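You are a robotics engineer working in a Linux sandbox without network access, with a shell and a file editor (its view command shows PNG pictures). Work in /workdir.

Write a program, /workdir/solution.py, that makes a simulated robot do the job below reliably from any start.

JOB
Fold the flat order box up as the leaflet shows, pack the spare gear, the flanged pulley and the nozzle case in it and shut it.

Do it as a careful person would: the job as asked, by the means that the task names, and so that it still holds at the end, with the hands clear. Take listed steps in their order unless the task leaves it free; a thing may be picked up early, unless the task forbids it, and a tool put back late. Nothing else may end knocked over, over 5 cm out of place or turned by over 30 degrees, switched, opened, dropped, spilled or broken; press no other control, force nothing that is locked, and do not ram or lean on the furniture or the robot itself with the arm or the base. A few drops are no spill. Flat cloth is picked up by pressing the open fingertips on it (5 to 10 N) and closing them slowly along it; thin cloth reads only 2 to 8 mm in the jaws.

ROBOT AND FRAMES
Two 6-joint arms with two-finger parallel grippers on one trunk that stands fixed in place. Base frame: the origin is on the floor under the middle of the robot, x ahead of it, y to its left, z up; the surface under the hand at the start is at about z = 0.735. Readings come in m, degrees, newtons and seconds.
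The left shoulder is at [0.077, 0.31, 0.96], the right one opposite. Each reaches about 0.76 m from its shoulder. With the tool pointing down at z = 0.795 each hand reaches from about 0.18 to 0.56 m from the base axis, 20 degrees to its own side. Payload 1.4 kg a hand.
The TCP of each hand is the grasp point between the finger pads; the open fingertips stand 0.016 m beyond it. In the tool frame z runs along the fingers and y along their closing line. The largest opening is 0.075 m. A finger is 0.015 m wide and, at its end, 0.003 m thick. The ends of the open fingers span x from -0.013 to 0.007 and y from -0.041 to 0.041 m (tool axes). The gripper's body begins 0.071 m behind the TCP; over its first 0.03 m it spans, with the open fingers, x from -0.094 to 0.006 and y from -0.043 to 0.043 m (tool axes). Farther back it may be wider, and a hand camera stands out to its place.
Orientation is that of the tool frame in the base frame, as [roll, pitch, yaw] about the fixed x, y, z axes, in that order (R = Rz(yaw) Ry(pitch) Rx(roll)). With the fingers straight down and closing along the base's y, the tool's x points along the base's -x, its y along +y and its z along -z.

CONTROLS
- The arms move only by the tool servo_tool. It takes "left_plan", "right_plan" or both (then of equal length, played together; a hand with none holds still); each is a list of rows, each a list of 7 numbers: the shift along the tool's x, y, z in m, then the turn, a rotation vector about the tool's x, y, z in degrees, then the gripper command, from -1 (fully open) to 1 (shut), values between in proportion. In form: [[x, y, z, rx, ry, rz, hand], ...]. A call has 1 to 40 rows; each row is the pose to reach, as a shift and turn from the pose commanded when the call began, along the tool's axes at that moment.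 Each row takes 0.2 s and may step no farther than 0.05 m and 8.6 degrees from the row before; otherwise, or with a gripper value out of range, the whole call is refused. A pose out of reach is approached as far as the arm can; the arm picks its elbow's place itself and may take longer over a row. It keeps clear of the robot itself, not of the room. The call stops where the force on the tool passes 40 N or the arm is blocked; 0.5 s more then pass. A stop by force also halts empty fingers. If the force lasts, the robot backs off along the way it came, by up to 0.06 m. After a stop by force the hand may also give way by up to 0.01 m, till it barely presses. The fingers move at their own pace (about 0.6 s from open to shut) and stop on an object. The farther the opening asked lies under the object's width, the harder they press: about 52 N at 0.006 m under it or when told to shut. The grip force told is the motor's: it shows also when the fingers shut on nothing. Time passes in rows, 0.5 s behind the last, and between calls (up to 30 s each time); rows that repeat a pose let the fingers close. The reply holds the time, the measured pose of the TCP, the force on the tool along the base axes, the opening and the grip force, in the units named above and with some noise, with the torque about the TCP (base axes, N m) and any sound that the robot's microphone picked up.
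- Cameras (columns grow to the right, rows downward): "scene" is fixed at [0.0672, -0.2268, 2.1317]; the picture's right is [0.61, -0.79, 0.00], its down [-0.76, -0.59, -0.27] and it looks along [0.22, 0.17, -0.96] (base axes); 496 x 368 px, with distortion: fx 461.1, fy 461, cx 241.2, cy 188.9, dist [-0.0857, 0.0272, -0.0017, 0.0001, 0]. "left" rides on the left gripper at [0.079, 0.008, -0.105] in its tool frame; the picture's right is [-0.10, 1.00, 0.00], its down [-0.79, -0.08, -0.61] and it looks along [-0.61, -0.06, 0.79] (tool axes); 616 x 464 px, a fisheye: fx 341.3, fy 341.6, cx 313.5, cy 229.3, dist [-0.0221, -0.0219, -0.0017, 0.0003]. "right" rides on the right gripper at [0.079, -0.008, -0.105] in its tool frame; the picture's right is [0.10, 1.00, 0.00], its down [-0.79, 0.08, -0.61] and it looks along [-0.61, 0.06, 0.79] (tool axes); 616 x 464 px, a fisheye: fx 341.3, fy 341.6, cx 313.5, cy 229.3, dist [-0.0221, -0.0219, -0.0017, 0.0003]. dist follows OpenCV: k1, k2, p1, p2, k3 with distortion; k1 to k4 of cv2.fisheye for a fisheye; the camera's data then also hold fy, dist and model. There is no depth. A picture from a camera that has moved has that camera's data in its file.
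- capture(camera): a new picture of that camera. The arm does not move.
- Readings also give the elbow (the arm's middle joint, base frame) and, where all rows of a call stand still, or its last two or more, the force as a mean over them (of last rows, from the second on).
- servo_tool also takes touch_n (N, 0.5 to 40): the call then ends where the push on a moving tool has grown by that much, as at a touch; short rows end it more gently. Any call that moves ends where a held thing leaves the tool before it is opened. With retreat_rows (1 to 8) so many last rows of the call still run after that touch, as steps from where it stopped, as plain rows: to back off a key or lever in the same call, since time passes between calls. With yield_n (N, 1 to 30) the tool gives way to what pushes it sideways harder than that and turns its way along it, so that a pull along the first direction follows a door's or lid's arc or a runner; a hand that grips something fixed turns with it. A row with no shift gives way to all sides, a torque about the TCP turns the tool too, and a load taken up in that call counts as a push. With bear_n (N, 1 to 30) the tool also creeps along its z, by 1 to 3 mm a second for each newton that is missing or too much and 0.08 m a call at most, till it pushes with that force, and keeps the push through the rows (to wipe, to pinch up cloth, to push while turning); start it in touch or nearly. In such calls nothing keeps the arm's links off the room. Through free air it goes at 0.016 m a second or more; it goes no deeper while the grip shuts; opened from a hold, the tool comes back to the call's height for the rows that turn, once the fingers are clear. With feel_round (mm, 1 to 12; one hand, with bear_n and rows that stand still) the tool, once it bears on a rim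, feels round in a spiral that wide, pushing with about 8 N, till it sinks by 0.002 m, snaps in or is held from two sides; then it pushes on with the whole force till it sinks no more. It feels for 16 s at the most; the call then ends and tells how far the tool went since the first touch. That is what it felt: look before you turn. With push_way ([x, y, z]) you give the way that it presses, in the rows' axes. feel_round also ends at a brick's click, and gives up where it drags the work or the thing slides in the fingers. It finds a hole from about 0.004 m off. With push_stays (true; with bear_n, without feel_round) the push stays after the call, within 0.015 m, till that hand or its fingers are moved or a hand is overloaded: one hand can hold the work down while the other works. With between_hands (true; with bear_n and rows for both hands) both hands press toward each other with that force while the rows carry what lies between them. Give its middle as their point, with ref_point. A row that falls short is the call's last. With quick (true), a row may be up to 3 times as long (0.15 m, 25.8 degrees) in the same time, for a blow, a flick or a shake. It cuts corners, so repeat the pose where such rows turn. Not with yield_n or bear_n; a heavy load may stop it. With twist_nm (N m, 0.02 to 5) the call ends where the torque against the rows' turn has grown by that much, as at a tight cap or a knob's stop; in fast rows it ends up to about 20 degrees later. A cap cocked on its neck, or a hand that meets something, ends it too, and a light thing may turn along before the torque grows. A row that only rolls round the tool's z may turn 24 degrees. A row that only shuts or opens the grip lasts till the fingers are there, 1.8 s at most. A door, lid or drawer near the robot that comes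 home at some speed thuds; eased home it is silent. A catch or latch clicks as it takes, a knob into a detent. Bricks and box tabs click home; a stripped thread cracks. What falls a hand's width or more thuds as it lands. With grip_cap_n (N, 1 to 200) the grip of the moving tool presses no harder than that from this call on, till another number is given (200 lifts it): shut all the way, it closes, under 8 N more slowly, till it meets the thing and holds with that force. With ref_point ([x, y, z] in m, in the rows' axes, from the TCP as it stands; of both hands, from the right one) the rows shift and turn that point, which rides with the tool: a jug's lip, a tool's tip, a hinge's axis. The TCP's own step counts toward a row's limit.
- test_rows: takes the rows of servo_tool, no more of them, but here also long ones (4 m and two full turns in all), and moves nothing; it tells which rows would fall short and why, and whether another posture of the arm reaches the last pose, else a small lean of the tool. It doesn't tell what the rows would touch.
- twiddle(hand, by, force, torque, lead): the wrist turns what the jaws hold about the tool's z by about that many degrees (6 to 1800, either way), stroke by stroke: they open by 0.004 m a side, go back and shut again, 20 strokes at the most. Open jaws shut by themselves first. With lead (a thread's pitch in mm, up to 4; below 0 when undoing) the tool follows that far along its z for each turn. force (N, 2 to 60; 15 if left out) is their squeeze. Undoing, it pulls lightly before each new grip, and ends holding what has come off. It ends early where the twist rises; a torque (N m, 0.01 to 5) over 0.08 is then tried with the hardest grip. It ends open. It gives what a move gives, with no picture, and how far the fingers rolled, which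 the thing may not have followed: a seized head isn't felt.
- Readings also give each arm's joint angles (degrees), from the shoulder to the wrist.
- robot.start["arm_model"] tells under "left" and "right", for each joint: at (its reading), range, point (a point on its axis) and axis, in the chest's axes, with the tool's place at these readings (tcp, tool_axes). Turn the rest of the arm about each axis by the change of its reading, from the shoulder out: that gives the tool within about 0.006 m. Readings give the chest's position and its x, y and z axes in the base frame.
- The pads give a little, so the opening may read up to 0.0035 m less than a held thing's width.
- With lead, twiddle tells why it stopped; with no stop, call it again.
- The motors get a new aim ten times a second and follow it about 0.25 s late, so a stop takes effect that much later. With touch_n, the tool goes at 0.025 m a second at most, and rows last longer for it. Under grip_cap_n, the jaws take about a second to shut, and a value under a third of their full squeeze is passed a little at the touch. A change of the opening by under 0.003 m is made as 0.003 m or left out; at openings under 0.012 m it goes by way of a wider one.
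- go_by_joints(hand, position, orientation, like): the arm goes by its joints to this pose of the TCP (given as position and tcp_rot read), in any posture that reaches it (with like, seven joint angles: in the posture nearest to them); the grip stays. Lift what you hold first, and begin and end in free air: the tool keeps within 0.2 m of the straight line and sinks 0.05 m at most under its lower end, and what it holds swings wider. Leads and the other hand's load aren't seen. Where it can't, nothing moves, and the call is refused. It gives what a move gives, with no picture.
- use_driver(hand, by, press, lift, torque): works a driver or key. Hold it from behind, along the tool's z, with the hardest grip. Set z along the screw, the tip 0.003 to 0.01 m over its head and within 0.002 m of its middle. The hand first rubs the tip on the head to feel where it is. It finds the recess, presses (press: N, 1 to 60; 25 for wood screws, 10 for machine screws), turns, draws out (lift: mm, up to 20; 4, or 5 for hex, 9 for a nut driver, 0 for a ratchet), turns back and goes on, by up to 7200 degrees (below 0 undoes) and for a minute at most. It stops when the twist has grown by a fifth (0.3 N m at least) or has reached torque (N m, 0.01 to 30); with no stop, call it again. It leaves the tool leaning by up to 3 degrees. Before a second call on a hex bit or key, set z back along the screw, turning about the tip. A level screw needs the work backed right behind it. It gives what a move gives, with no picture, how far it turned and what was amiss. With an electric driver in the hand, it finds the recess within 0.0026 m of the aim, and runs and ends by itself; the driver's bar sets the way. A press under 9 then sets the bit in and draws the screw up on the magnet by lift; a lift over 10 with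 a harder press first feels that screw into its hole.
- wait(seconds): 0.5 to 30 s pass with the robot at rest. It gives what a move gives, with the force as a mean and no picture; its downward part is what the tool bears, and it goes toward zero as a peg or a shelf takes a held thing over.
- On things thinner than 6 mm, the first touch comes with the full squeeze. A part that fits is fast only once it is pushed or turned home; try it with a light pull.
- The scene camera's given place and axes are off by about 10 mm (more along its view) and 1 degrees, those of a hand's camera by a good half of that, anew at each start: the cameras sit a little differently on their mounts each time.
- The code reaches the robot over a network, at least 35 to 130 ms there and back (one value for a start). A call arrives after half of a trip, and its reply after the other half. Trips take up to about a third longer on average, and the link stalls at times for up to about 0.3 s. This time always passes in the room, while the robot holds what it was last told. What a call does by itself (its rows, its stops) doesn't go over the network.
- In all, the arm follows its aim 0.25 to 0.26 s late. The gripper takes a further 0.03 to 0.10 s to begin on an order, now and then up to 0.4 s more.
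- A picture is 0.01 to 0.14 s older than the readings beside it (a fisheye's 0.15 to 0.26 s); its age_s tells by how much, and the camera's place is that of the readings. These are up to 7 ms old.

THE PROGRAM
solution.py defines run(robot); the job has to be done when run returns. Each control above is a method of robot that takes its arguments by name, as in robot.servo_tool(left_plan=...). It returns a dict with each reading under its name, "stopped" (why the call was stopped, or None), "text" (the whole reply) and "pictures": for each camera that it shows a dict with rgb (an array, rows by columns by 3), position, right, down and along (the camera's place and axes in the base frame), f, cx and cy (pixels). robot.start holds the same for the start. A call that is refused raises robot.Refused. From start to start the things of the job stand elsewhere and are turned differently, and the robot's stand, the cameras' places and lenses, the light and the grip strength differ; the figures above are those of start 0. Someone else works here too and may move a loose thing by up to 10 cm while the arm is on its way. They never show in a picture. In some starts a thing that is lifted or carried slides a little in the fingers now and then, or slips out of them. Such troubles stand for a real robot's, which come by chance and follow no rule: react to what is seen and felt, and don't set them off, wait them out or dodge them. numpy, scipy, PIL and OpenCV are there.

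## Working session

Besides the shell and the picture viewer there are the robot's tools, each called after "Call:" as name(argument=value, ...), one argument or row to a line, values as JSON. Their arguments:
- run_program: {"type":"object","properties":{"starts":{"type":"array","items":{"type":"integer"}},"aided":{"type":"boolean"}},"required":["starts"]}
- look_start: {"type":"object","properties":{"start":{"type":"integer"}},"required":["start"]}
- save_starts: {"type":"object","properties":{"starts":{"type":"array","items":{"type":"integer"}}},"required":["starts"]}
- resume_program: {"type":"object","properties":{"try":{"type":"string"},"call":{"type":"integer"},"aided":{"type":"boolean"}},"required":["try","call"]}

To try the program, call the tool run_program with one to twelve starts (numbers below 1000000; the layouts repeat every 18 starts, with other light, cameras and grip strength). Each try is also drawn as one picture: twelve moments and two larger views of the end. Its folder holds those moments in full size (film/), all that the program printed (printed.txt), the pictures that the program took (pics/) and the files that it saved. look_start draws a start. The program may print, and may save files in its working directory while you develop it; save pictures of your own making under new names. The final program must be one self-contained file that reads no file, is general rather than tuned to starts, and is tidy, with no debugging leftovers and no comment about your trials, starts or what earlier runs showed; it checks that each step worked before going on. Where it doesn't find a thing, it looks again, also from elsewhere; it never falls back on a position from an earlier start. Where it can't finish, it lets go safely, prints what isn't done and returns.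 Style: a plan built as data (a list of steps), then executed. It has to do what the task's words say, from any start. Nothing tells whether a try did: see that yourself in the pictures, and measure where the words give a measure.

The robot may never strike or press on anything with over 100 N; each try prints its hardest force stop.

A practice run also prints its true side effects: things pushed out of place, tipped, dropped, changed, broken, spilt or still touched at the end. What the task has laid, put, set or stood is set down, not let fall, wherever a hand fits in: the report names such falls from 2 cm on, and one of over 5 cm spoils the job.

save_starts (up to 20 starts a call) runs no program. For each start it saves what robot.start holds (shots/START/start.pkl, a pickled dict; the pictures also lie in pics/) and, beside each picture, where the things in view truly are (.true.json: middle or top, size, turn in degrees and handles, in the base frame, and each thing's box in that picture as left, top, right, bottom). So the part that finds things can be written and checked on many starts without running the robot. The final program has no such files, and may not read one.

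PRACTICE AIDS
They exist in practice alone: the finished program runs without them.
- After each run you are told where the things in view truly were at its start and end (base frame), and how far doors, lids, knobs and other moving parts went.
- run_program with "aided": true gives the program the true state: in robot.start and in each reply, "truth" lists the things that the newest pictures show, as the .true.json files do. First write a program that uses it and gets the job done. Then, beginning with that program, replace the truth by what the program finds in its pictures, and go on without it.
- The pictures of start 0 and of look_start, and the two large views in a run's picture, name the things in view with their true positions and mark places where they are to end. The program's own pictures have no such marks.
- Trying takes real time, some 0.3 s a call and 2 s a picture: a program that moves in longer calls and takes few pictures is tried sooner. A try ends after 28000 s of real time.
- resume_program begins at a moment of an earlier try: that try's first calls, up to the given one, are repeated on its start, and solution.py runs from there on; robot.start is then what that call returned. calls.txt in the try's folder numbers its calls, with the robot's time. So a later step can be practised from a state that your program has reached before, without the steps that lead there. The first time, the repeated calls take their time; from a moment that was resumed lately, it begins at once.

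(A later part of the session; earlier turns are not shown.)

```bash
cd /workdir; cat src/4_steps.py | tail -n +331
```

```text
        job.move(hand, way.but(tip=way.tip + bias))
        bias = np.clip(bias + 0.5 * (way.tip - hand.pose()[0]), -0.01, 0.01) * along


def roll_front(job):
    """Stand the front wall up and roll the inner wall over the ears with one finger, then squeeze the two together.

    An inner wall that is already bent far over gives the finger no hold: then the other finger stands the wall up.
    Ears that were dragged along hold the inner wall up: then it is let up a little, so that they spring back.
    """
    hand, out = job.left, 38
    pin_floor(job)
    if rise(job.box, 'top') > 60:
        job.expect({'front': (45, 10), 'top': (45, 5), 'inner': (35, 15), 'right front ear': (84, 4),
                    'left front ear': (84, 4)})
        job.glance(hand, 'inner', 'front')
    bent_over = rise(job.box, 'top') > 70

    def astride(front, tilt, gap, force, height=35):
        outer = [0, CARD / 2] + height * polar(180 - front) + CARD / 2 * polar(270 - front)
        return front_pose(job.box, outer + gap * polar(tilt), tilt, gap, 20, force)

    def by_inner_wall(front, curl):
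        for now, bent in (front - 3, curl - 8), (front + 11, curl + 10), (62, 70), (72, 82), (82, 90):
            point = strip_point(now, bent, out) - [1.25 * (1 + polar(now + bent)[1]), 0]
            levers = point - [0, CARD / 2] - 51 * polar(177 - now), point
            moments = 0.14 * np.clip((bent - curl) / 45, 0, 1), FRONT_MOMENT * max(0, now - front) / 55
            force = np.linalg.solve([[moment_of(lever, axis) for axis in np.eye(2)] for lever in levers], moments)
            yield front_pose(job.box, point, 0, 48, 20, force)

    def by_outer_wall(front, _):
        yield front_pose(job.box, (62 - 50 * polar(front)[0], 35 * polar(front)[1]), 0, 75, 20)
        for now, tilt, gap in (front, 0, 75), (70, 0, 75), (90, 0, 75), (90, 30, 75), (90, 30, 46), (90, 8, 46):
            yield astride(now, tilt, gap, (6 * (now - front) / (90 - front), 0))

    def rising():
        return list((by_outer_wall if bent_over else by_inner_wall)(job.box.angle['front'], rise(job.box, 'top')))

    def rolling(*stages):
        for slope, push, tilt in stages:
            point = [7, 49.5] + out * polar(-slope) + CARD / 2 * polar(90 - slope)
            yield front_pose(job.box, point, tilt, point[0] + CARD / 2, 20, (2, -push / (1 + bent_over)))

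    def squeeze(tilt, gap, push, cap):
        way = front_pose(job.box, (gap - CARD / 2, job.box.local(hand.pose()[0])[2]), tilt, gap, 20, (0, -push))
        job.move(hand, way.but(width=0, rows=6), grip_cap_n=cap)

    job.near(hand, rising()[0].up(0.04 + 0.03 * bent_over))
    first, *ways = *rising(), *rolling(*((5, 5, 0), (15, 8, 0), (30, 9, 0))[2 * bent_over:])
    job.move(hand, first.but(pace=0.015), settle=1)
    follow(job, hand, ways, [0] * len(ways) if bent_over else [1] * 3 + [Z] * len(ways))
    for _ in range(2):
        if job.box.local(hand.pose()[0])[2] > 39:
            job.move(hand, astride(90, 3, 41, (6, -4), 39), astride(90, 24, 43, (7, 0), 39), Way(rows=3))
            follow(job, hand, [astride(90, 8, 42, (6, -3), 39), *rolling((15, 6, 0), (30, 8, 0))], [0, Z, Z])
    follow(job, hand, rolling((45, 7, -2), (60, 5, -4)), [Z, Z])
    for tilt in -4, 2, 6:
        squeeze(tilt, 13, 2, 200)
        if hand.gap < 0.011:
            break
    squeeze(-3, 10, 16, 11)
    job.move(hand, Way(width=0.03, force=SLACK, rows=3), hand.way().up(0.08), grip_cap_n=200)
    job.expect({'front': (89, 8), 'top': (82, 5), 'inner': (95, 12), 'right side': (88, 3), 'left side': (88, 3),
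                'right front ear': (89, 4), 'left front ear': (89, 4)})
    job.glance(hand, 'front', 'inner')


def seat_tabs(job):
    """Press on the top of the front wall until its tabs click into the floor."""
    hand = job.left
    job.park(job.right)
    job.release(hand)

    def pose(*option):
        return touch_pose(job.box, (0, -72, 52), *option).but(width=0)

    option = job.choose(hand, product((0, 180), (0, 10, 20), (-90, 90)), lambda *o: [pose(*o)],
                        cost=lambda bearing, tilt, roll: 0.3 * tilt)
    job.near(hand, pose(*option).up(0.02))
    if job.box.angle['front'] < 80:
        return
    job.move(hand, pose(*option).up(0.008), settle=2)
    job.move(hand, pose(*option).but(pace=0.004), Way(force=-15 * Z, rows=5), Way(force=-25 * Z, rows=4), Way(rows=2))
    job.move(hand, Way(force=SLACK), pose(*option).up(0.04))
    job.locked = job.clicks >= 2
    if job.locked:
        job.expect({'front': (89.5, 0.5), 'top': (90, 0.5), 'inner': (89, 0.5)})
    else:
        job.expect(loosen={'front': 10, 'inner': 10})
        job.glance(hand, 'front', 'inner')


# ---------------------------------------------------------------- the lid

def lid_angles(box):
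    return np.array([box.angle[name] for name in ('back', 'lid', 'flap')])


def behind_lid(box, way):
    """A pose drawn back so far that the hand can come down to it behind the standing lid."""
    rear = box.local(box.corners())[:, 1].max() - box.local(way.tip)[1]
    return way.but(tip=way.tip + box.way(Y) * max(0.075, rear * MM + 0.03 + way.width / 2) + Z * 0.04)


def raise_lid(job):
    """Tip the tray to get the lid off the table, pinch the flap and set the creases of the back wall and the lid."""
    left, right, tip = job.left, job.right, 32
    path = ((92, 4, -6), (0, -1.5, 2)), ((23, 74, -14), (0, -1, -6)), ((45, 36, 0), SLACK)
    job.park(right)
    take_wall(job)
    box = job.box
    option = job.choose(right, product((0, 25, 50), (-45, -30, -15, 0), (1, -1)),
                        lambda *o: [tipped(box, flap_pose(box, (0, 0, 15), *o), tip).back(0.04)]
                        + [flap_pose(box, angles, *o) for angles, _ in path],
                        cost=lambda along, lean, flip: 0.1 * abs(lean))
    entry = tipped(box, flap_pose(box, (0, 0, 12), *option), tip - 2).but(width=0.07, pace=0.01)
    job.travel(right, entry.back(0.045), TABLE + 0.085)
    job.move(left, tipped(box, wall_pose(box), tip).but(spin=4), settle=1)
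    job.move(right, entry, Way(width=0, rows=4))
    parts = np.linspace(0, 1, 8)
    job.both([tipped(box, wall_pose(box, 5 * part ** 2), tip * (1 - part)) for part in parts],
             [tipped(box, flap_pose(box, (45 * part, 0, 12 * (1 - part)), *option), (tip - 2) * (1 - part))
              .but(spin=9, pace=0.04) for part in parts])
    now = (45, 0, 0)
    for angles, force in path:
        job.move(right, *[flap_pose(box, step, *option).but(force=push) for step, push in
                          zip(between(now, angles, 5), between(right.force[:3], box.way(force), 5))])
        now = angles
    job.move(right, Way(width=0.04, rows=3), right.way().up(0.05))
    job.expect({'back': (32, 8), 'lid': (35, 8), 'flap': (0, 5)})
    job.glance(right, 'back', 'lid')


def set_back(job):
    """Push the back wall upright from behind, so that it stays standing steeper."""
    hand = job.right
    take_wall(job)

    def pose(back, lid, tilt, press=0):
        box = job.box.bent({'back': back, 'lid': lid})
        return Way(box.at([0, 133, -1], 'lid'), attitude(box.yaw - 90, tilt, 90), 0,
                   box.way(np.r_[0, polar(back + 100)]) * press, pace=0.006)

    job.near(hand, behind_lid(job.box, pose(*lid_angles(job.box)[:2], 58)), within=0.02)
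    behind, (back, lid, _) = job.box.way(Y), lid_angles(job.box)
    ways = [pose(back + (92 - back) * part, lid + 8 * part, 58 - 8 * part, 5 * part) for part in np.linspace(0, 1, 6)]
    job.move(hand, Way(ways[0].tip + behind * 0.012), settle=1)
    job.both([Way(rows=4), Way(force=behind * 4 - 8 * Z, rows=8)], ways + [Way(rows=6)])
    job.both([Way(force=-8 * Z, rows=4)], [way.but(force=SLACK, pace=0.012) for way in ways[:1:-1]]
             + [behind_lid(job.box, ways[0]).but(pace=0.02)])
    job.expect({'back': (50, 8), 'lid': (lid + 3, 6), 'right back ear': (86, 2), 'left back ear': (86, 2)})
    job.glance(hand, 'back', 'lid')


def fold_wing(job, panel):
    """Pinch a wing of the standing lid from above and roll it round its crease."""
    hand = job.right
    take_wall(job)

    def pose(angle, lean, flip):
        axis = job.box.hinge(panel)[3]
        upward = np.sign(axis @ job.box.way(Y, 'lid'))
        way = pinch_pose(job.box, panel, angle, 34 * upward, 28, 0, flip)
        closing = way.rot[:, 1]
        return way.but(rot=frame(closing, turn(closing * flip, lean * upward) @ (-axis * upward)), spin=8)

    start = job.box.angle[panel]
    option = job.choose(hand, product((0, 8, 15), (1, -1)),
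                        lambda *o: [pose(start, *o).back(0.06)] + [pose(angle, *o) for angle in (start, 80, 158)],
                        cost=lambda lean, flip: -0.2 * lean, enough=15)
    job.near(hand, pose(start, *option).back(0.045).but(width=0.06), within=0.02)
    start = job.box.angle[panel]
    job.move(hand, pose(start, *option).but(pace=0.01), Way(width=0, rows=4))
    job.move(hand, *[pose(angle, *option) for angle in np.linspace(start, 158, 13)])
    job.move(hand, *[pose(angle, *option) for angle in np.linspace(158, 93, 6)], Way(width=0.015, rows=3),
             pose(93, *option).up(0.055))
    job.expect({panel: (78, 12)}, loosen={'back': 3, 'lid': 3})
    job.glance(hand, panel)


def nip_wing(job, panel):
    """Push a wing flat against the lid and nip the two together, so that it stays folded past square."""
    hand = job.right
    take_wall(job)

    def path():
        hinge, flat, normal, _ = job.box.hinge(panel)
        up = job.box.way(Y, 'lid')
        return [Way(hinge + (up * 35 + flat * (out + 5.5) + normal * (high - gap / 2)) * MM,
                    frame(np.cross(up, flat), -up), gap * MM, -push * flat, pace=0.006, rows=2)
                for out, high, gap, push in ((20, 29, 46, 0), (4, 29, 46, 0.5), (-8, 28, 46, 1.7), (-22, 26, 44, 2.6),
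                                             (-24, 24, 25, 2.6), (-24, 14, 15, 1.5), (-24, 3, 0, 0))]

    job.near(hand, path()[0].back(0.045), within=0.02)
    ways = path()
    job.move(hand, ways[0].but(pace=0.01), *ways[1:], Way(rows=6))
    job.move(hand, *[way.but(force=SLACK, pace=0.008) for way in ways[-2::-1]], Way(ways[0].tip + Z * 0.055))
    job.expect({panel: (93, 8)}, loosen={'back': 3, 'lid': 3})
    job.glance(hand, panel)


def fold_flap(job):
    """Pinch the flap and bend it over while the lid leans back."""
    hand, path = job.right, (((23, 19, 116), 2.5), ((35, 33, 54), 0))
    take_wall(job)

    def entry(*option):
        return flap_pose(job.box, lid_angles(job.box), *option).but(width=0.06, pace=0.01)

    option = job.choose(hand, product((-25, 0), (-55, -45, -30), (1, -1)),
                        lambda *o: [entry(*o).back(0.04), flap_pose(job.box, path[0][0], *o),
                                    flap_pose(job.box, path[1][0], *o).back(0.04)],
                        cost=lambda along, lean, flip: 0.1 * abs(lean) + 0.05 * abs(along), enough=15)
    job.near(hand, entry(*option).but(tip=entry(*option).tip + job.box.way(Y, 'flap') * 0.04), within=0.02)
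    box, now = job.box, lid_angles(job.box)
    job.move(hand, entry(*option), Way(width=0, rows=4))
    for angles, pull in path:
        job.move(hand, *[flap_pose(box, step, *option).but(force=force) for step, force in zip(
            between(now, angles, 7), between(hand.force[:3], box.way(np.r_[0, polar(42)]) * pull, 7))])
        now = angles
    job.move(hand, Way(width=0.05, rows=4), hand.way().back(0.05), hand.way().back(0.06).up(0.04))
    job.expect({'flap': (54, 10), 'back': (31, 5), 'lid': (34, 6)})
    job.glance(hand, 'lid', 'flap')


def shut_lid(job):
    """The right hand lowers the lid and braces the back wall while the left tucks the flap in."""
    left, right, span = job.left, job.right, 0.07

    def lid_pose(back, lid, press=0, brace=0):
        box = job.box.bent({'back': back, 'lid': lid})
        tilt = np.interp(back + lid, (100, 150, 160, 180), (50, 43, 38, 33))
        across, pointing = box.way(turn(X, -tilt) @ Y), box.way(turn(X, -tilt) @ -Z)
        return Way(box.at([0, 179.5, 0], 'lid') + across * (span / 2 + 0.001), frame(-across, pointing), span,
                   box.way(Z, 'lid') * press - box.way(Y) * brace, pace=0.006)

    def nudge_pose(y, z, push=0):
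        return Way(job.box.at([0, y, z]), attitude(job.box.yaw + 90, 55), 0.04, job.box.way(Y) * push)

    def tuck_pose(angles, out, push=0, clear=0):
        _, y, z = job.box.local(job.box.bent(angles).at([0, 266.3 + out, 0], 'flap'))
        aside, under = (1.5, 13) if out > 39 else (4, 5.5)
        return nudge_pose(y - aside - clear, max(57, z - under), push).but(pace=0.005, rows=2)

    job.release(left)
    job.near(left, nudge_pose(-105, 45), height=TABLE + 0.085)
    job.move(left, nudge_pose(-95, 32), nudge_pose(-81, 32).but(pace=0.005))
    job.near(right, behind_lid(job.box, lid_pose(*lid_angles(job.box)[:2])), height=TABLE + 0.15, within=0.02)
    behind, (back, lid, flap) = job.box.way(Y), lid_angles(job.box)
    job.move(right, Way(lid_pose(back, lid).tip + behind * 0.015), settle=1)
    job.move(right, *[lid_pose(back + (89 - back) * part, lid + (59 - lid) * part ** 2, 2.7 * part)
                      for part in np.linspace(0, 1, 5)])
    job.move(left, nudge_pose(-125, 40), nudge_pose(-140, 80))
    job.expect({'back': (87, 3), 'lid': (66, 6), 'right back ear': (89, 1), 'left back ear': (89, 1)}, shift=4)
    job.look(left)
    job.move(left, tuck_pose({}, 39.2, clear=12).but(pace=0.015), settle=1)
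    for angle, push in (flap + 10, 1.5), (90, 3), (115, 3.5), (135, 5), (105, 1), (65, 0):
        job.both([tuck_pose({'flap': angle}, 39.2, push)], [lid_pose(89, 59, 3 + push / 2, push).but(rows=2)])
    job.move(left, tuck_pose({'flap': 65}, 39.2, clear=15), tuck_pose({'flap': 68}, 24, clear=25).but(pace=0.015))
    job.expect({'flap': (72, 8)}, loosen={'back': 2, 'lid': 4})
    job.look(left)
    job.move(left, tuck_pose({}, 24, clear=8), settle=1)
    for angle, push in (90, 2), (110, 3.5):
        job.both([tuck_pose({'flap': angle}, 24, push)], [lid_pose(89, 60, 3, push).but(rows=2)])
    for lid, angle, press in (70, 110, 4), (76, 106, 5), (79, 104, 5.5):
        job.both([tuck_pose({'back': 89, 'lid': lid, 'flap': angle}, 23, 3)], [lid_pose(89, lid, press, 3).but(rows=3)])
    job.both([nudge_pose(-90, 62).but(pace=0.008)], [lid_pose(89, 80, 5).but(rows=3)])
    job.move(right, lid_pose(89, 83, 5).but(pace=0.003), Way(rows=2))
    job.both([nudge_pose(-130, 100)], [Way(force=SLACK), right.way().back(0.07)])
    job.expect({'back': (87, 5), 'lid': (91, 8), 'flap': (88, 5)})
    job.glance(left, 'back', 'lid')


def press_lid(job):
    """Press the lid's front edge down until it lies level with the walls."""
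    hand = job.left
    job.park(job.right)

    def pose():
        return touch_pose(job.box, (0, -52, 51), 90, 20).but(width=0.05)

    job.near(hand, pose().up(0.045))
    job.move(hand, pose().up(0.025), settle=1)
    job.move(hand, pose().but(force=-2.5 * Z, pace=0.004), Way(rows=2))
    job.move(hand, pose().up(0.05).but(force=SLACK))
    job.expect({'back': (88, 3), 'lid': (92, 5), 'flap': (88, 3)})
    job.glance(hand, 'lid', 'back')
```

```bash
cd /workdir; cat src/5_plan.py; cat src/z_dev.py
```

```text
# ---------------------------------------------------------------- packing

def grasp_pose(foot, across, tilt):
    """Fingers round a part that stands on a point, closing along the heading across."""
    rot = attitude(across - 90, tilt)
    return Way(foot + Z * 0.009 + rot[:, 2] * (0.007 - sole(rot)) / -rot[2, 2], rot)


def pack(job, name, spot):
    """Pick a part up with the left hand and set it down on a spot of the box's floor."""
    hand, part, height = job.left, PARTS[name], TABLE + 0.085
    job.park(job.right)
    job.release(hand)
    seen, oblong = job.find(name), part.length > 1.2 * part.width

    def goal(turned, tilt):
        return grasp_pose(job.box.at([*spot, CARD]), job.box.yaw + turned, tilt)

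    def check_hold():
        if hand.gap < 0.012:
            raise Trouble('the %s is not in the fingers' % name)

    grips = seen.yaw + np.array([0, 180]) if oblong else heading(seen.foot - hand.arm.points[0]) + np.array([70, 90, 110])
    grip, tilt, turned = job.choose(
        hand, product(grips, range(0, 35, 5), (0, 180) if oblong else (160, 180, 200)),
        lambda grip, tilt, turned: [way.up(lift) for lift in (0, 0.08)
                                    for way in (grasp_pose(seen.foot, grip, tilt), goal(turned, tilt))],
        cost=lambda grip, tilt, turned: 0.1 * tilt + bool(turned % 180), enough=12)
    job.travel(hand, grasp_pose(seen.foot, grip, tilt).back(0.04).but(width=OPEN), height, settle=1)
    first, seen = seen, job.spot(hand, name)
    if seen is None or np.linalg.norm(seen.foot - first.foot) > 0.03:
        raise Trouble('the %s has moved' % name)
    grip += oblong * wrap(2 * (seen.yaw - grip)) / 2
    job.move(hand, grasp_pose(seen.foot, grip, tilt).back(0.025), settle=1)
    job.move(hand, grasp_pose(seen.foot, grip, tilt).but(pace=0.008), Way(width=0, rows=4))
    check_hold()
    job.holds[hand] = 'part'
    job.travel(hand, goal(turned, tilt).back(0.075), height)
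    check_hold()
    job.look(hand)
    job.move(hand, goal(turned, tilt).back(0.025), settle=2)
    job.move(hand, goal(turned, tilt).but(pace=0.006), Way(force=-3 * Z, rows=2))
    job.move(hand, Way(width=min(OPEN, hand.gap + 0.014), force=SLACK, rows=3))
    del job.holds[hand]
    job.move(hand, hand.way().back(0.03), hand.way().back(0.03).up(0.05).but(width=OPEN))
    job.expect()
    job.spot(hand, name)


# ---------------------------------------------------------------- the robot at work

VANTAGES = (0, 10, 0), (0, 15, 70), (0, 15, -70), (50, 25, -50), (-50, 25, 50), (0, 30, 0)
TABLE_SPOTS = np.array([(x, y, TABLE) for x in (0.42, 0.54) for y in (-0.36, -0.18, 0, 0.18, 0.36)])


class Job(Rig):
    """The arms, what they hold and what is known."""

    def __init__(self, robot):
        super().__init__(robot)
        self.belief, self.holds, self.parts, self.locked = Belief(), {}, {}, False
        self.belief.reset(PLACE, [*self.right.tip[:2] / MM + [100, 0], 180], [100, 100, 100])
        self.earlier, self.pictures, self.gauged = self.belief.mean, dict(robot.start['pictures']), set()

    @property
    def box(self):
        return Box(self.belief.mean[BOX])

    def expect(self, angles=(), place=None, shift=2.5, loosen=()):
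        """Note what a step should have brought about: {crease: (angle, spread)}, and the box's new place."""
        for name, (angle, spread) in dict(angles).items():
            self.belief.reset([ANGLE[name]], angle, spread)
        for name, spread in dict(loosen).items():
            self.belief.loosen(ANGLE[name], spread)
        if place is not None:
            self.belief.mean[BOX][:3] += self.box.offset(place)
        self.belief.loosen(BOX.start + np.arange(3), shift * np.array([1, 1, 0.5]))

    def choose(self, hand, options, poses, cost=lambda *option: 0, enough=20):
        """The option whose poses leave the arm the most room."""
        others = self.other(hand).arm.hull(self.other(hand).q)
        rooms = {option: min(enough, *(hand.arm.ease(way.tip, way.rot, others) for way in poses(*option)))
                 for option in options}
        option = max(rooms, key=lambda option: rooms[option] + 3 * min(0, rooms[option] - 8) - cost(*option))
        room = rooms[option]
        self.chosen = room, option
        return option

    def near(self, hand, way, height=None, within=0.012):
        """Go to a pose near the work and look from there; follow the box if it lies a little elsewhere."""
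        self.holds.pop(hand, None)
        for _ in range(3):
            before = self.box
            self.travel(hand, way, height or before.top() + 0.035)
            self.look(hand)
            spin = self.box.rot @ before.rot.T
            old, way = way, way.but(tip=self.box.origin + spin @ (way.tip - before.origin), rot=spin @ way.rot)
            if np.linalg.norm(way.tip - old.tip) < within:
                return
            if np.linalg.norm(self.box.origin - before.origin) > 0.03:
                break
        raise Trouble('the box has moved')

    def adopt(self, belief):
        self.belief = belief
        for hand in self.hands.values():
            hand.learn(belief.mean[ARM[hand.name]].copy())

    def capture(self, hand):
        """A new picture. The joints' play is unknown again, and the bent creases may have crept."""
        self.pictures[hand.name] = self.robot.capture(camera=hand.name)['pictures'][hand.name]
        self.belief.reset(np.arange(BOX.stop)[ARM[hand.name]][PLAY], 0, ERROR_SPREAD[PLAY])
        for index in ANGLE.values():
            self.belief.loosen(index, 1 if abs(self.belief.mean[index]) > 8 else 0.1)
        return self.view(hand)

    def view(self, hand):
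        return View(self.pictures[hand.name], hand, self.other(hand))

    def look(self, hand):
        """Bring what is known up to date with a picture."""
        fit = best_fit(self.capture(hand), self.belief, self.earlier)
        if fit.lines > 20:
            if fit.share < 0.7:
                raise Trouble('the box does not look as expected')
            self.adopt(fit.belief)

    def aimed(self, hand, point, rot, distance):
        """A pose that points at a point from a distance, or from farther off if the hand needs that to clear the box."""
        lowest = ((HAND[:, :3] @ rot.T)[:, 2] - HAND[:, 3]).min()
        rise = max(self.box.top(), Box(self.earlier[BOX]).top()) + 0.02 - lowest - point[2]
        return Way(point - rot[:, 2] * max(distance, rise / max(0.3, -rot[2, 2])), rot)

    def glance(self, hand, *creases):
        """Look from a pose near by that shows the angles of some creases well."""
        view, middle = self.view(hand), self.box.middle(creases[0])
        rots = [turn(axis, lean) @ hand.rot for axis in (X, Y) for lean in (-40, -20, 20, 40)] + [hand.rot]
        ways = [self.aimed(hand, middle + [*shift, 0], rot, 0.07) for rot in rots if rot[2, 2] < -0.6
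                for shift in product((-0.05, 0, 0.05), repeat=2)]
        ways = [way for way in ways if hand.arm.ease(way.tip, way.rot, view.balls + [0, 0, 0, 0.015]) > 10]
        costs = [doubt_left(view, self.belief, way, creases)
                 + 0.002 * np.abs(hand.arm.posture(way.tip, way.rot) - hand.q).max() for way in ways]
        with suppress(Trouble):
            if ways:
                self.travel(hand, ways[np.argmin(costs)], self.box.top() + 0.03)
        self.look(hand)

    def tour(self, hand, points, vantages, distance):
        """Take a hand to one pose after another from which its camera takes in points on the table."""
        self.park(self.other(hand))
        self.holds.pop(hand, None)
        for point, (aside, tilt, roll) in product(points, vantages):
            way = self.aimed(hand, point, attitude(heading(point - hand.arm.points[0]) + aside, tilt, roll), distance)
            if hand.arm.ease(way.tip, way.rot, self.view(hand).balls) > 8:
                self.travel(hand, way.but(width=OPEN), way.tip[2])
                yield self.capture(hand)

    def survey(self, hand, swing):
        """Find the box from high above, wherever it lies."""
        spots = sorted(TABLE_SPOTS, key=lambda spot: np.linalg.norm(spot - self.box.origin))
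        for view in self.tour(hand, [self.near_side(hand)] + spots[:4], VANTAGES[::5], 0.19):
            self.gauge(hand, view)
            found = search_box(view, self.belief, swing).belief.mean[PLACE]
            fit = best_fit(view, self.belief.but(PLACE, found, [20, 20, 6]), self.earlier)
            if self.belief.spread(PLACE).max() < 30:
                fit = max(fit, best_fit(view, self.belief, self.earlier), key=lambda new: new.score + 8 * (new is not fit))
            if fit.share > 0.78 and fit.lines > 50:
                return self.adopt(fit.belief)
        raise Trouble('the box is not to be seen')

    def near_side(self, hand):
        """The middle of the box's floor, or the point toward it where a hand still looks down with ease."""
        foot = np.r_[hand.arm.points[0][:2], TABLE]
        return foot + unit(self.box.origin - foot) * min(0.46, np.linalg.norm(self.box.origin - foot))

    def gauge(self, hand, view):
        """Measure where a hand's fingertips lie for its camera, if that is still to be done."""
        belief = None if hand.name in self.gauged else see_fingertips(view, self.belief, hand.gap)
        if belief:
            self.gauged.add(hand.name)
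            self.adopt(belief)

    def spot(self, hand, name):
        """Look for a part from where the hand is."""
        self.look(hand)
        self.parts[name] = see_part(self.view(hand), PARTS[name])
        return self.parts[name]

    def find(self, name):
        """Look for a part until it shows, beginning over the box or where the part was seen last."""
        last = self.parts.get(name) or see_part(self.view(self.left), PARTS[name])
        first = self.box.origin + Y * 0.22 if last is None else last.foot
        spots = sorted(TABLE_SPOTS, key=lambda spot: np.linalg.norm(spot - first))
        for view in self.tour(self.left, [first, self.box.origin] + spots, VANTAGES[::5], 0.14):
            self.parts[name] = see_part(view, PARTS[name])
            if self.parts[name]:
                return self.parts[name]
        raise Trouble('the %s is not to be seen' % name)

    def release(self, hand):
        """Take a hand off what it holds."""
        held = self.holds.pop(hand, 'park')
        if held in ('wall', 'side'):
            self.move(hand, Way(width=0.036, force=SLACK, rows=4), hand.way().back(0.06))
        elif held != 'park':
            self.move(hand, Way(force=SLACK), hand.way().up(0.05))
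        if held == 'side':
            angle = self.box.angle['right side']
            self.expect({'right side': (angle if angle > 82 else 0.3 * angle + 21, 10)}, shift=4)
            self.look(hand)
        elif held != 'park':
            self.expect()

    def park(self, hand):
        if self.holds.get(hand) != 'park':
            self.release(hand)
            self.travel(hand, PARKS[hand.name], TABLE + 0.1 if hand is self.left else self.box.top() + 0.035)
            self.holds[hand] = 'park'

    def let_go(self):
        """Whatever has happened, set down what is carried, open the fingers and draw both hands back."""
        for hand in self.hands.values():
            held = self.holds.pop(hand, None)
            if held == 'part' and hand.gap > 0.012:
                with suppress(Trouble):
                    self.move(hand, hand.way().up(TABLE + 0.008 - hand.tip[2]).but(pace=0.006), touch_n=6)
            with suppress(Trouble):
                self.move(hand, Way(width=min(OPEN, hand.gap + 0.02), force=SLACK, rows=4))
            with suppress(Trouble):
                if hand.tip[2] < self.box.top() + 0.02:
                    self.move(hand, hand.way().back(0.04))
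            with suppress(Trouble):
                self.move(hand, hand.above(hand.way(), self.box.top() + 0.04), grip_cap_n=200)
            with suppress(Trouble):
                self.rebase(hand)

    def recover(self, creases):
        """Let go and find out afresh how the box lies."""
        self.let_go()
        changed = [name for name, index in ANGLE.items() if abs(self.belief.mean - self.earlier)[index] > 5]
        self.expect(loosen={name: 10 for name in (*creases, *changed)})
        self.survey(self.right, 45)
        self.park(self.right)

    def bring(self, place):
        """See to it that the box lies at a place."""
        for _ in range(4):
            if place is None or np.all(np.abs(self.box.offset(place)) < [12, 12, 6]):
                return
            if self.box.angle['front'] > 80:
                carry_tray(self, place)
            elif self.box.angle['right side'] > 25:
                carry_blank(self, place)
            else:
                slide_blank(self, place)
        raise Trouble('the box does not come to its place')


def find_box(job):
    """Find the flat box, and let each arm learn its errors by looking at it in several postures."""
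    for hand in job.right, job.left:
        job.survey(hand, 180 if hand is job.right else 12)
        for view in job.tour(hand, [job.near_side(hand)], VANTAGES[1:5], 0.11):
            job.gauge(hand, view)
            fit = best_fit(view, job.belief, job.earlier)
            if fit.share > 0.78:
                job.adopt(fit.belief)


# ---------------------------------------------------------------- the plan

@dataclass
class Step:
    """What to do and where the box has to lie for it; the step is repeated until a measure is as large as wanted.

    When the tries are used up, the least measure still lets the work go on.
    """
    name: str
    place: tuple
    action: object
    args: tuple
    measure: object
    wanted: float = 1
    least: float = 1
    tries: int = 3


class Bend:
    """The summed angles of some creases, as a measure."""

    def __init__(self, *creases):
        self.creases = creases

    def __call__(self, job):
        return sum(job.box.angle[name] for name in self.creases)


def packed(name):
    return lambda job: bool(job.parts.get(name)) and np.all(np.abs(job.box.local(job.parts[name].foot)[:2]) < [72, 58])


NEAR, ASKEW, SQUARE, WINGS, FACING = (462, -180), (440, -185, 140), (400, -156, 195), (450, -120, 133), (395, -100, 174)
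MOST_MISHAPS = 7
HOLD_LEFT, HOLD_RIGHT = ((-60, -160, CARD), 50, 45), ((68, -160, CARD), 75, 48, 45)

PLAN = [
    Step('find the box', None, find_box, (), lambda job: len(job.gauged), 2, 2),
    Step('start the right side', NEAR, prise, ('right side',), Bend('right side'), 29, 25, 9),
    Step('start the left side', ASKEW, prise, ('left side',), Bend('left side'), 29, 20, 9),
    Step('fold the left side up', SQUARE, fold_side, ('left side',), Bend('left side'), 84, 78),
    Step('fold the right side up', SQUARE, fold_side, ('right side',), Bend('right side'), 84, 78),
    Step('fold the right front ear in', SQUARE, fold_ear, ('right front ear', 0, -1, 158, HOLD_LEFT),
         Bend('right front ear'), 77, 65),
    Step('fold the right back ear in', SQUARE, fold_ear, ('right back ear', 0, 1, 160, HOLD_LEFT),
         Bend('right back ear'), 81, 70),
    Step('fold the left back ear in', SQUARE, fold_ear, ('left back ear', -5, 1, 156, HOLD_LEFT),
         Bend('left back ear'), 81, 70),
    Step('fold the left front ear in', SQUARE, fold_ear, ('left front ear', -7, -1, 152, HOLD_RIGHT),
         Bend('left front ear'), 75, 65),
    Step('start the inner wall', SQUARE, prise, ('top',), Bend('top', 'inner'), 9, 6, 9),
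    Step('curl the inner wall up', SQUARE, curl_front, (), Bend('top', 'inner'), 48, 38),
    Step('lift the front wall', SQUARE, lift_front, (), Bend('front'), 27, 18),
    Step('roll the front wall over the ears', SQUARE, roll_front, (), Bend('front'), 83, 80, 4),
    Step('press the tabs home', SQUARE, seat_tabs, (), lambda job: job.locked),
    Step('raise the back wall and the lid', SQUARE, raise_lid, (), Bend('back', 'lid'), 50, 45),
    Step('fold the right wing in', WINGS, fold_wing, ('right wing',), Bend('right wing'), 62, 55),
    Step('fold the left wing in', WINGS, fold_wing, ('left wing',), Bend('left wing'), 62, 55),
    Step('set the left wing', WINGS, nip_wing, ('left wing',), Bend('left wing'), 88, 80),
    Step('set the right wing', WINGS, nip_wing, ('right wing',), Bend('right wing'), 88, 80),
    Step('fold the flap', FACING, fold_flap, (), Bend('flap'), 44, 30),
    Step('pack the spare gear', FACING, pack, ('spare gear', (42, 27)), packed('spare gear'), tries=5),
    Step('pack the flanged pulley', FACING, pack, ('flanged pulley', (-42, 27)), packed('flanged pulley'), tries=5),
    Step('pack the nozzle case', FACING, pack, ('nozzle case', (0, -24)), packed('nozzle case'), tries=5),
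    Step('stand the back wall up', FACING, set_back, (), Bend('back'), 41, 30, 2),
    Step('shut the lid', FACING, shut_lid, (), Bend('back', 'lid'), 166, 166, 4),
    Step('press the lid home', None, press_lid, (), Bend('back', 'lid'), 177, 172),
]


def perform(job, step, *before):
    """Try a step until it has worked.

    After a mishap, first find out afresh how things lie. If the step before has come undone, do that again.
    """
    job.earlier, tries, mishaps, setbacks, lost = job.belief.mean.copy(), 0, 0, 0, False
    while mishaps < MOST_MISHAPS and (lost or step.measure(job) < step.wanted and tries < step.tries):
        try:
            if lost:
                job.recover(getattr(step.measure, 'creases', ()))
            elif before and before[0].measure(job) < before[0].least and setbacks < 2:
                setbacks += 1
                perform(job, *before)
            else:
                job.bring(step.place)
                step.action(job, *step.args)
                tries += 1
            lost = False
        except Trouble:
            mishaps, lost = mishaps + 1, True
    return not lost and step.measure(job) >= step.least


def work(job, plan, first=0):
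    """Do the steps in their order, and take the hands clear; returns the steps that are not done."""
    undone = [plan[k] for k in dropwhile(lambda k: perform(job, *plan[k::-1]), range(first, len(plan)))]
    if undone:
        job.let_go()
    for hand in job.left, job.right:
        with suppress(Trouble):
            job.park(hand)
    return undone


def run(robot):
    undone = work(Job(robot), PLAN)
    print('Not done: %s.' % '; '.join(step.name for step in undone) if undone else 'The box is packed and shut.')


# ================================================================ development harness
import pickle,time,traceback
np.set_printoptions(precision=1,suppress=True,linewidth=200)
NAMES={'front':'front wall','top':'wall top','inner':'inner wall','back':'back wall','flap':'lid flap','right wing':'right lid wing','left wing':'left lid wing'}
AB=dict(zip(CREASES,'f t i b l fl rs rfe rbe rw ls lfe lbe lw'.split()))
def truth_state(T):
    n=lambda k:'flat order box '+NAMES.get(k,k); b=T['flat order box']
    return np.r_[np.array(b['centre'][:2])*1e3,b['yaw']%360,[T[n(k)]['now'] if n(k) in T else 0 for k in CREASES]]
def fresh_truth(T,seen):
    t=truth_state(T); ok=np.r_[['flat order box' in seen]*3,['flat order box '+NAMES.get(k,k) in seen for k in CREASES]]
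    P=[(k,m,np.array(T['flat order box '+NAMES.get(k,k)]['centre'])) for k,m in(('lid',(0,195.4,1.5)),('flap',(0,285.9,1.5)),('right wing',(106.3,195.3,1.5)),('left wing',(-106.3,195.3,1.5))) if 'flat order box '+NAMES.get(k,k) in seen]
    if P and max(p[2][2] for p in P)>0.75:
        from scipy.optimize import least_squares
        t0=t.copy(); t0[6]=t[6] if ok[6] else min(t[6],33) if t[7]<60 else 88
        def res(x):
            u=t.copy(); u[6:8]=x; b=Box(u); return np.r_[np.concatenate([(b.at(m,k)-c)*1e3 for k,m,c in P]),(x-t0[6:8])*np.where(ok[6:8],0.5,0.1)]
        t[6:8]=least_squares(res,t0[6:8]).x; ok[6]=ok[7]=True
    return t,ok
I=lambda v:','.join('%d'%round(x) for x in v)
OPT=dict(dry=False,resume=None,verbose=False,stop=None)
class Count:
    def __init__(s,r): s.r=r; s.n=0; s.start=r.start; s.Refused=r.Refused
    def __getattr__(s,k):
        def f(**a):
            s.n+=1; r=getattr(s.r,k)(**a)
            if k=='capture' and JOB: JOB[0].note(r); JOB[0].shot=s.n; JOB[0].cap+=1
            return r
        return f
Base=Job; LAST=[]
Trouble.__init__=lambda s,m: LAST.append(m)
class Dev(Base):
    def __init__(s,robot):
        s.T={}; s.seen=[]; s.looks=[]; s.index=0; s.shown=None; s.shot=0; s.cap=0
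        if not OPT['resume']: Base.__init__(s,robot); s.note(robot.start); return
        d,H,bel,holds,robot.n=pickle.loads(OPT['resume']); s.locked=d['index']>13; s.__dict__.update(d); s.robot=robot; s.reply=robot.start; s.hands={}; s.looks=[]; s.parts={k:v and Sighting(*v) for k,v in s._parts.items()}
        for h in HANDS:
            x=s.hands[h]=Hand.__new__(Hand); x.__dict__.update(H[h][0]); x.arm=Arm.__new__(Arm); x.arm.__dict__.update(H[h][1])
        s.left,s.right=s.hands['left'],s.hands['right']; s.belief=Belief(); s.belief.__dict__.update(bel); s.holds={s.hands[h]:v for h,v in holds.items()}
        s.cap=2; s.call('wait',seconds=0.5)
        s.pictures={h:robot.capture(camera=h)['pictures'][h] for h in HANDS}; s.gauged=set(s.gauged)
    def mark(s,name):
        d={k:v for k,v in s.__dict__.items() if k not in('robot','hands','left','right','belief','holds','reply','looks','last','pictures','parts')}; d['parts']={}; d['_parts']={k:v and (v.foot,v.yaw) for k,v in s.parts.items()}
        H={h:({k:v for k,v in x.__dict__.items() if k!='arm'},x.arm.__dict__) for h,x in s.hands.items()}
        pickle.dump((d,H,s.belief.__dict__,{h.name:v for h,v in s.holds.items()},s.robot.n),open('ck_%s.pkl'%name,'wb'))
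    def note(s,r):
        t=r.get('truth')
        if t:
            if isinstance(t,dict): t=t.get('things',t)
            s.seen=[x['name'] for x in t]
            for x in t: s.T[x['name']]=x
    def call(s,control,**k):
        Base.call(s,control,**k); r=s.reply; s.note(r)
        odd=[l for l in r['text'].split('\n') if not l.startswith(('left_','right_','chest','time','left joints','right joints','stops so far'))]
        if odd: say('   !!',' | '.join(odd)[:200])
        for h in s.hands.values():
            if h.name+' hand out' in r['text']:
                tcp,rot,pts,_=h.arm.chain(h.q); say('   at q',I(h.q),'tip',I((tcp+rot@TIP)*1e3),'cam',I((tcp+rot@(TIP+BULK[0,:3]))*1e3),'wrist',I((tcp+rot@(TIP+WRIST))*1e3),I(pts[3]*1e3),'other',I(s.other(h).q))
    def changes(s):
        if 'flat order box' not in s.T: return ''
        t=truth_state(s.T); old=s.shown if s.shown is not None else t*0; out=''
        if np.abs(t-old)[:3].max()>1.5: out+='@%s '%I(t[:3]); old[:3]=t[:3]
        for i,k in enumerate(CREASES):
            if abs(t[3+i]-old[3+i])>1.5: out+='%s=%.0f '%(AB[k],t[3+i]); old[3+i]=t[3+i]
        s.shown=old; tl=s.T['flat order box']['tilt']
        return out+('t%d'%tl if tl>1 else '')
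    def send(s,plans,**kw):
        try: Base.send(s,plans,**kw)
        finally:
            if OPT['verbose']:
                for h in plans:
                    t=h.pose()[0]; b=s.box; say('    ',h.name[0],I(b.local(t)),'e',I(b.rot.T@(h.tip-t)*1e3),'F',I(b.rot.T@h.push()),'R',I(s.reply[h.name+'_ft_force']),'w%.0f'%(h.gap*1e3),s.changes())
    def choose(s,hand,*a,**k):
        o=Base.choose(s,hand,*a,**k); (OPT['dry'] or OPT['verbose'] or s.chosen[0]<3) and say('   #',hand.name,'%.0f'%s.chosen[0],I(o)); return o
    def recover(s,creases):
        say('  RECOVER',LAST[-1:],s.changes())
        if OPT.get('halt'): raise RuntimeError('halt')
        Base.recover(s,creases)
JOB=[]
_best,_part,_search=best_fit,see_part,search_box
def best_fit(view,belief,earlier):
    fit=_best(view,belief,earlier); s=JOB[0]; hand='left' if view.arm is s.left.arm else 'right'
    s.looks.append(dict(hand=hand,step=s.index,q={h:x.q for h,x in s.hands.items()},force={h:x.force for h,x in s.hands.items()},gap={h:x.gap for h,x in s.hands.items()},mean=belief.mean.copy(),cov=np.float32(belief.cov),earlier=earlier,after=fit.belief.mean.copy(),T=dict(s.T),seen=s.seen,n=s.shot,cap=s.cap))
    m=fit.belief.mean[BOX]; sp=fit.belief.spread(BOX); out=' '.join('%s~%.0f'%(AB[k],m[3+i])+('(%.0f)'%sp[3+i] if sp[3+i]>2.5 else '') for i,k in enumerate(CREASES) if belief.spread(ANGLE[k])>3.5 or abs(m[3+i]-belief.mean[ANGLE[k]])>3)
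    if 'flat order box' in s.T:
        t,ok=fresh_truth(s.T,s.seen); d=m-t; d[2]=wrap(d[2]); out+=' | '+s.changes()+' | E '+I(d[:3])+' '+' '.join('%s%+.0f'%(AB[k],d[3+i]) for i,k in enumerate(CREASES) if ok[3+i] and abs(d[3+i])>3)
    else: out+=' @'+I(m[:3])
    OPT['dry'] or say('  %s%d n%d .%d'%(hand[0],s.shot,fit.lines,fit.share*100),out); return fit
def see_part(view,part):
    r=_part(view,part); s=JOB[0]; name=[k for k in PARTS if PARTS[k] is part][0]; t=s.T.get(name)
    OPT['dry'] or say('  part',name[-6:],r and I(np.r_[r.foot*1e3,r.yaw%180]),t and I(np.r_[np.array(t['centre'][:2])*1e3,t['foot_top_z'][0]*1e3,t['yaw']%180,t['tilt']])); return r
LOG=open('log.txt','w')
def say(*a): print(*a,file=LOG,flush=True)
plain=perform
def perform(job,step,*before):
    job.index=PLAN.index(step); job.mark('%02d'%job.index); say('%02d %s (call %d, %ds)'%(job.index,step.name,job.robot.n,job.reply['time']),job.changes())
    if job.index==OPT['stop']: raise RuntimeError('stop')
    return plain(job,step,*before)
def run(robot):
    JOB.clear(); job=Dev(Count(robot)); JOB.append(job)
    try:
        say('LEFT',[s.name for s in work(job,PLAN,job.index)][:1],job.changes())
    except Exception as e:
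        say('TROUBLE',LAST[-1] if isinstance(e,Trouble) else ' '.join(l.strip() for l in traceback.format_exc().split('\n') if l.strip(' ~^'))[-420:],job.changes()); OPT['dry'] or robot.capture(camera='scene')
    pickle.dump(job.looks,open('looks.pkl','wb'))
```

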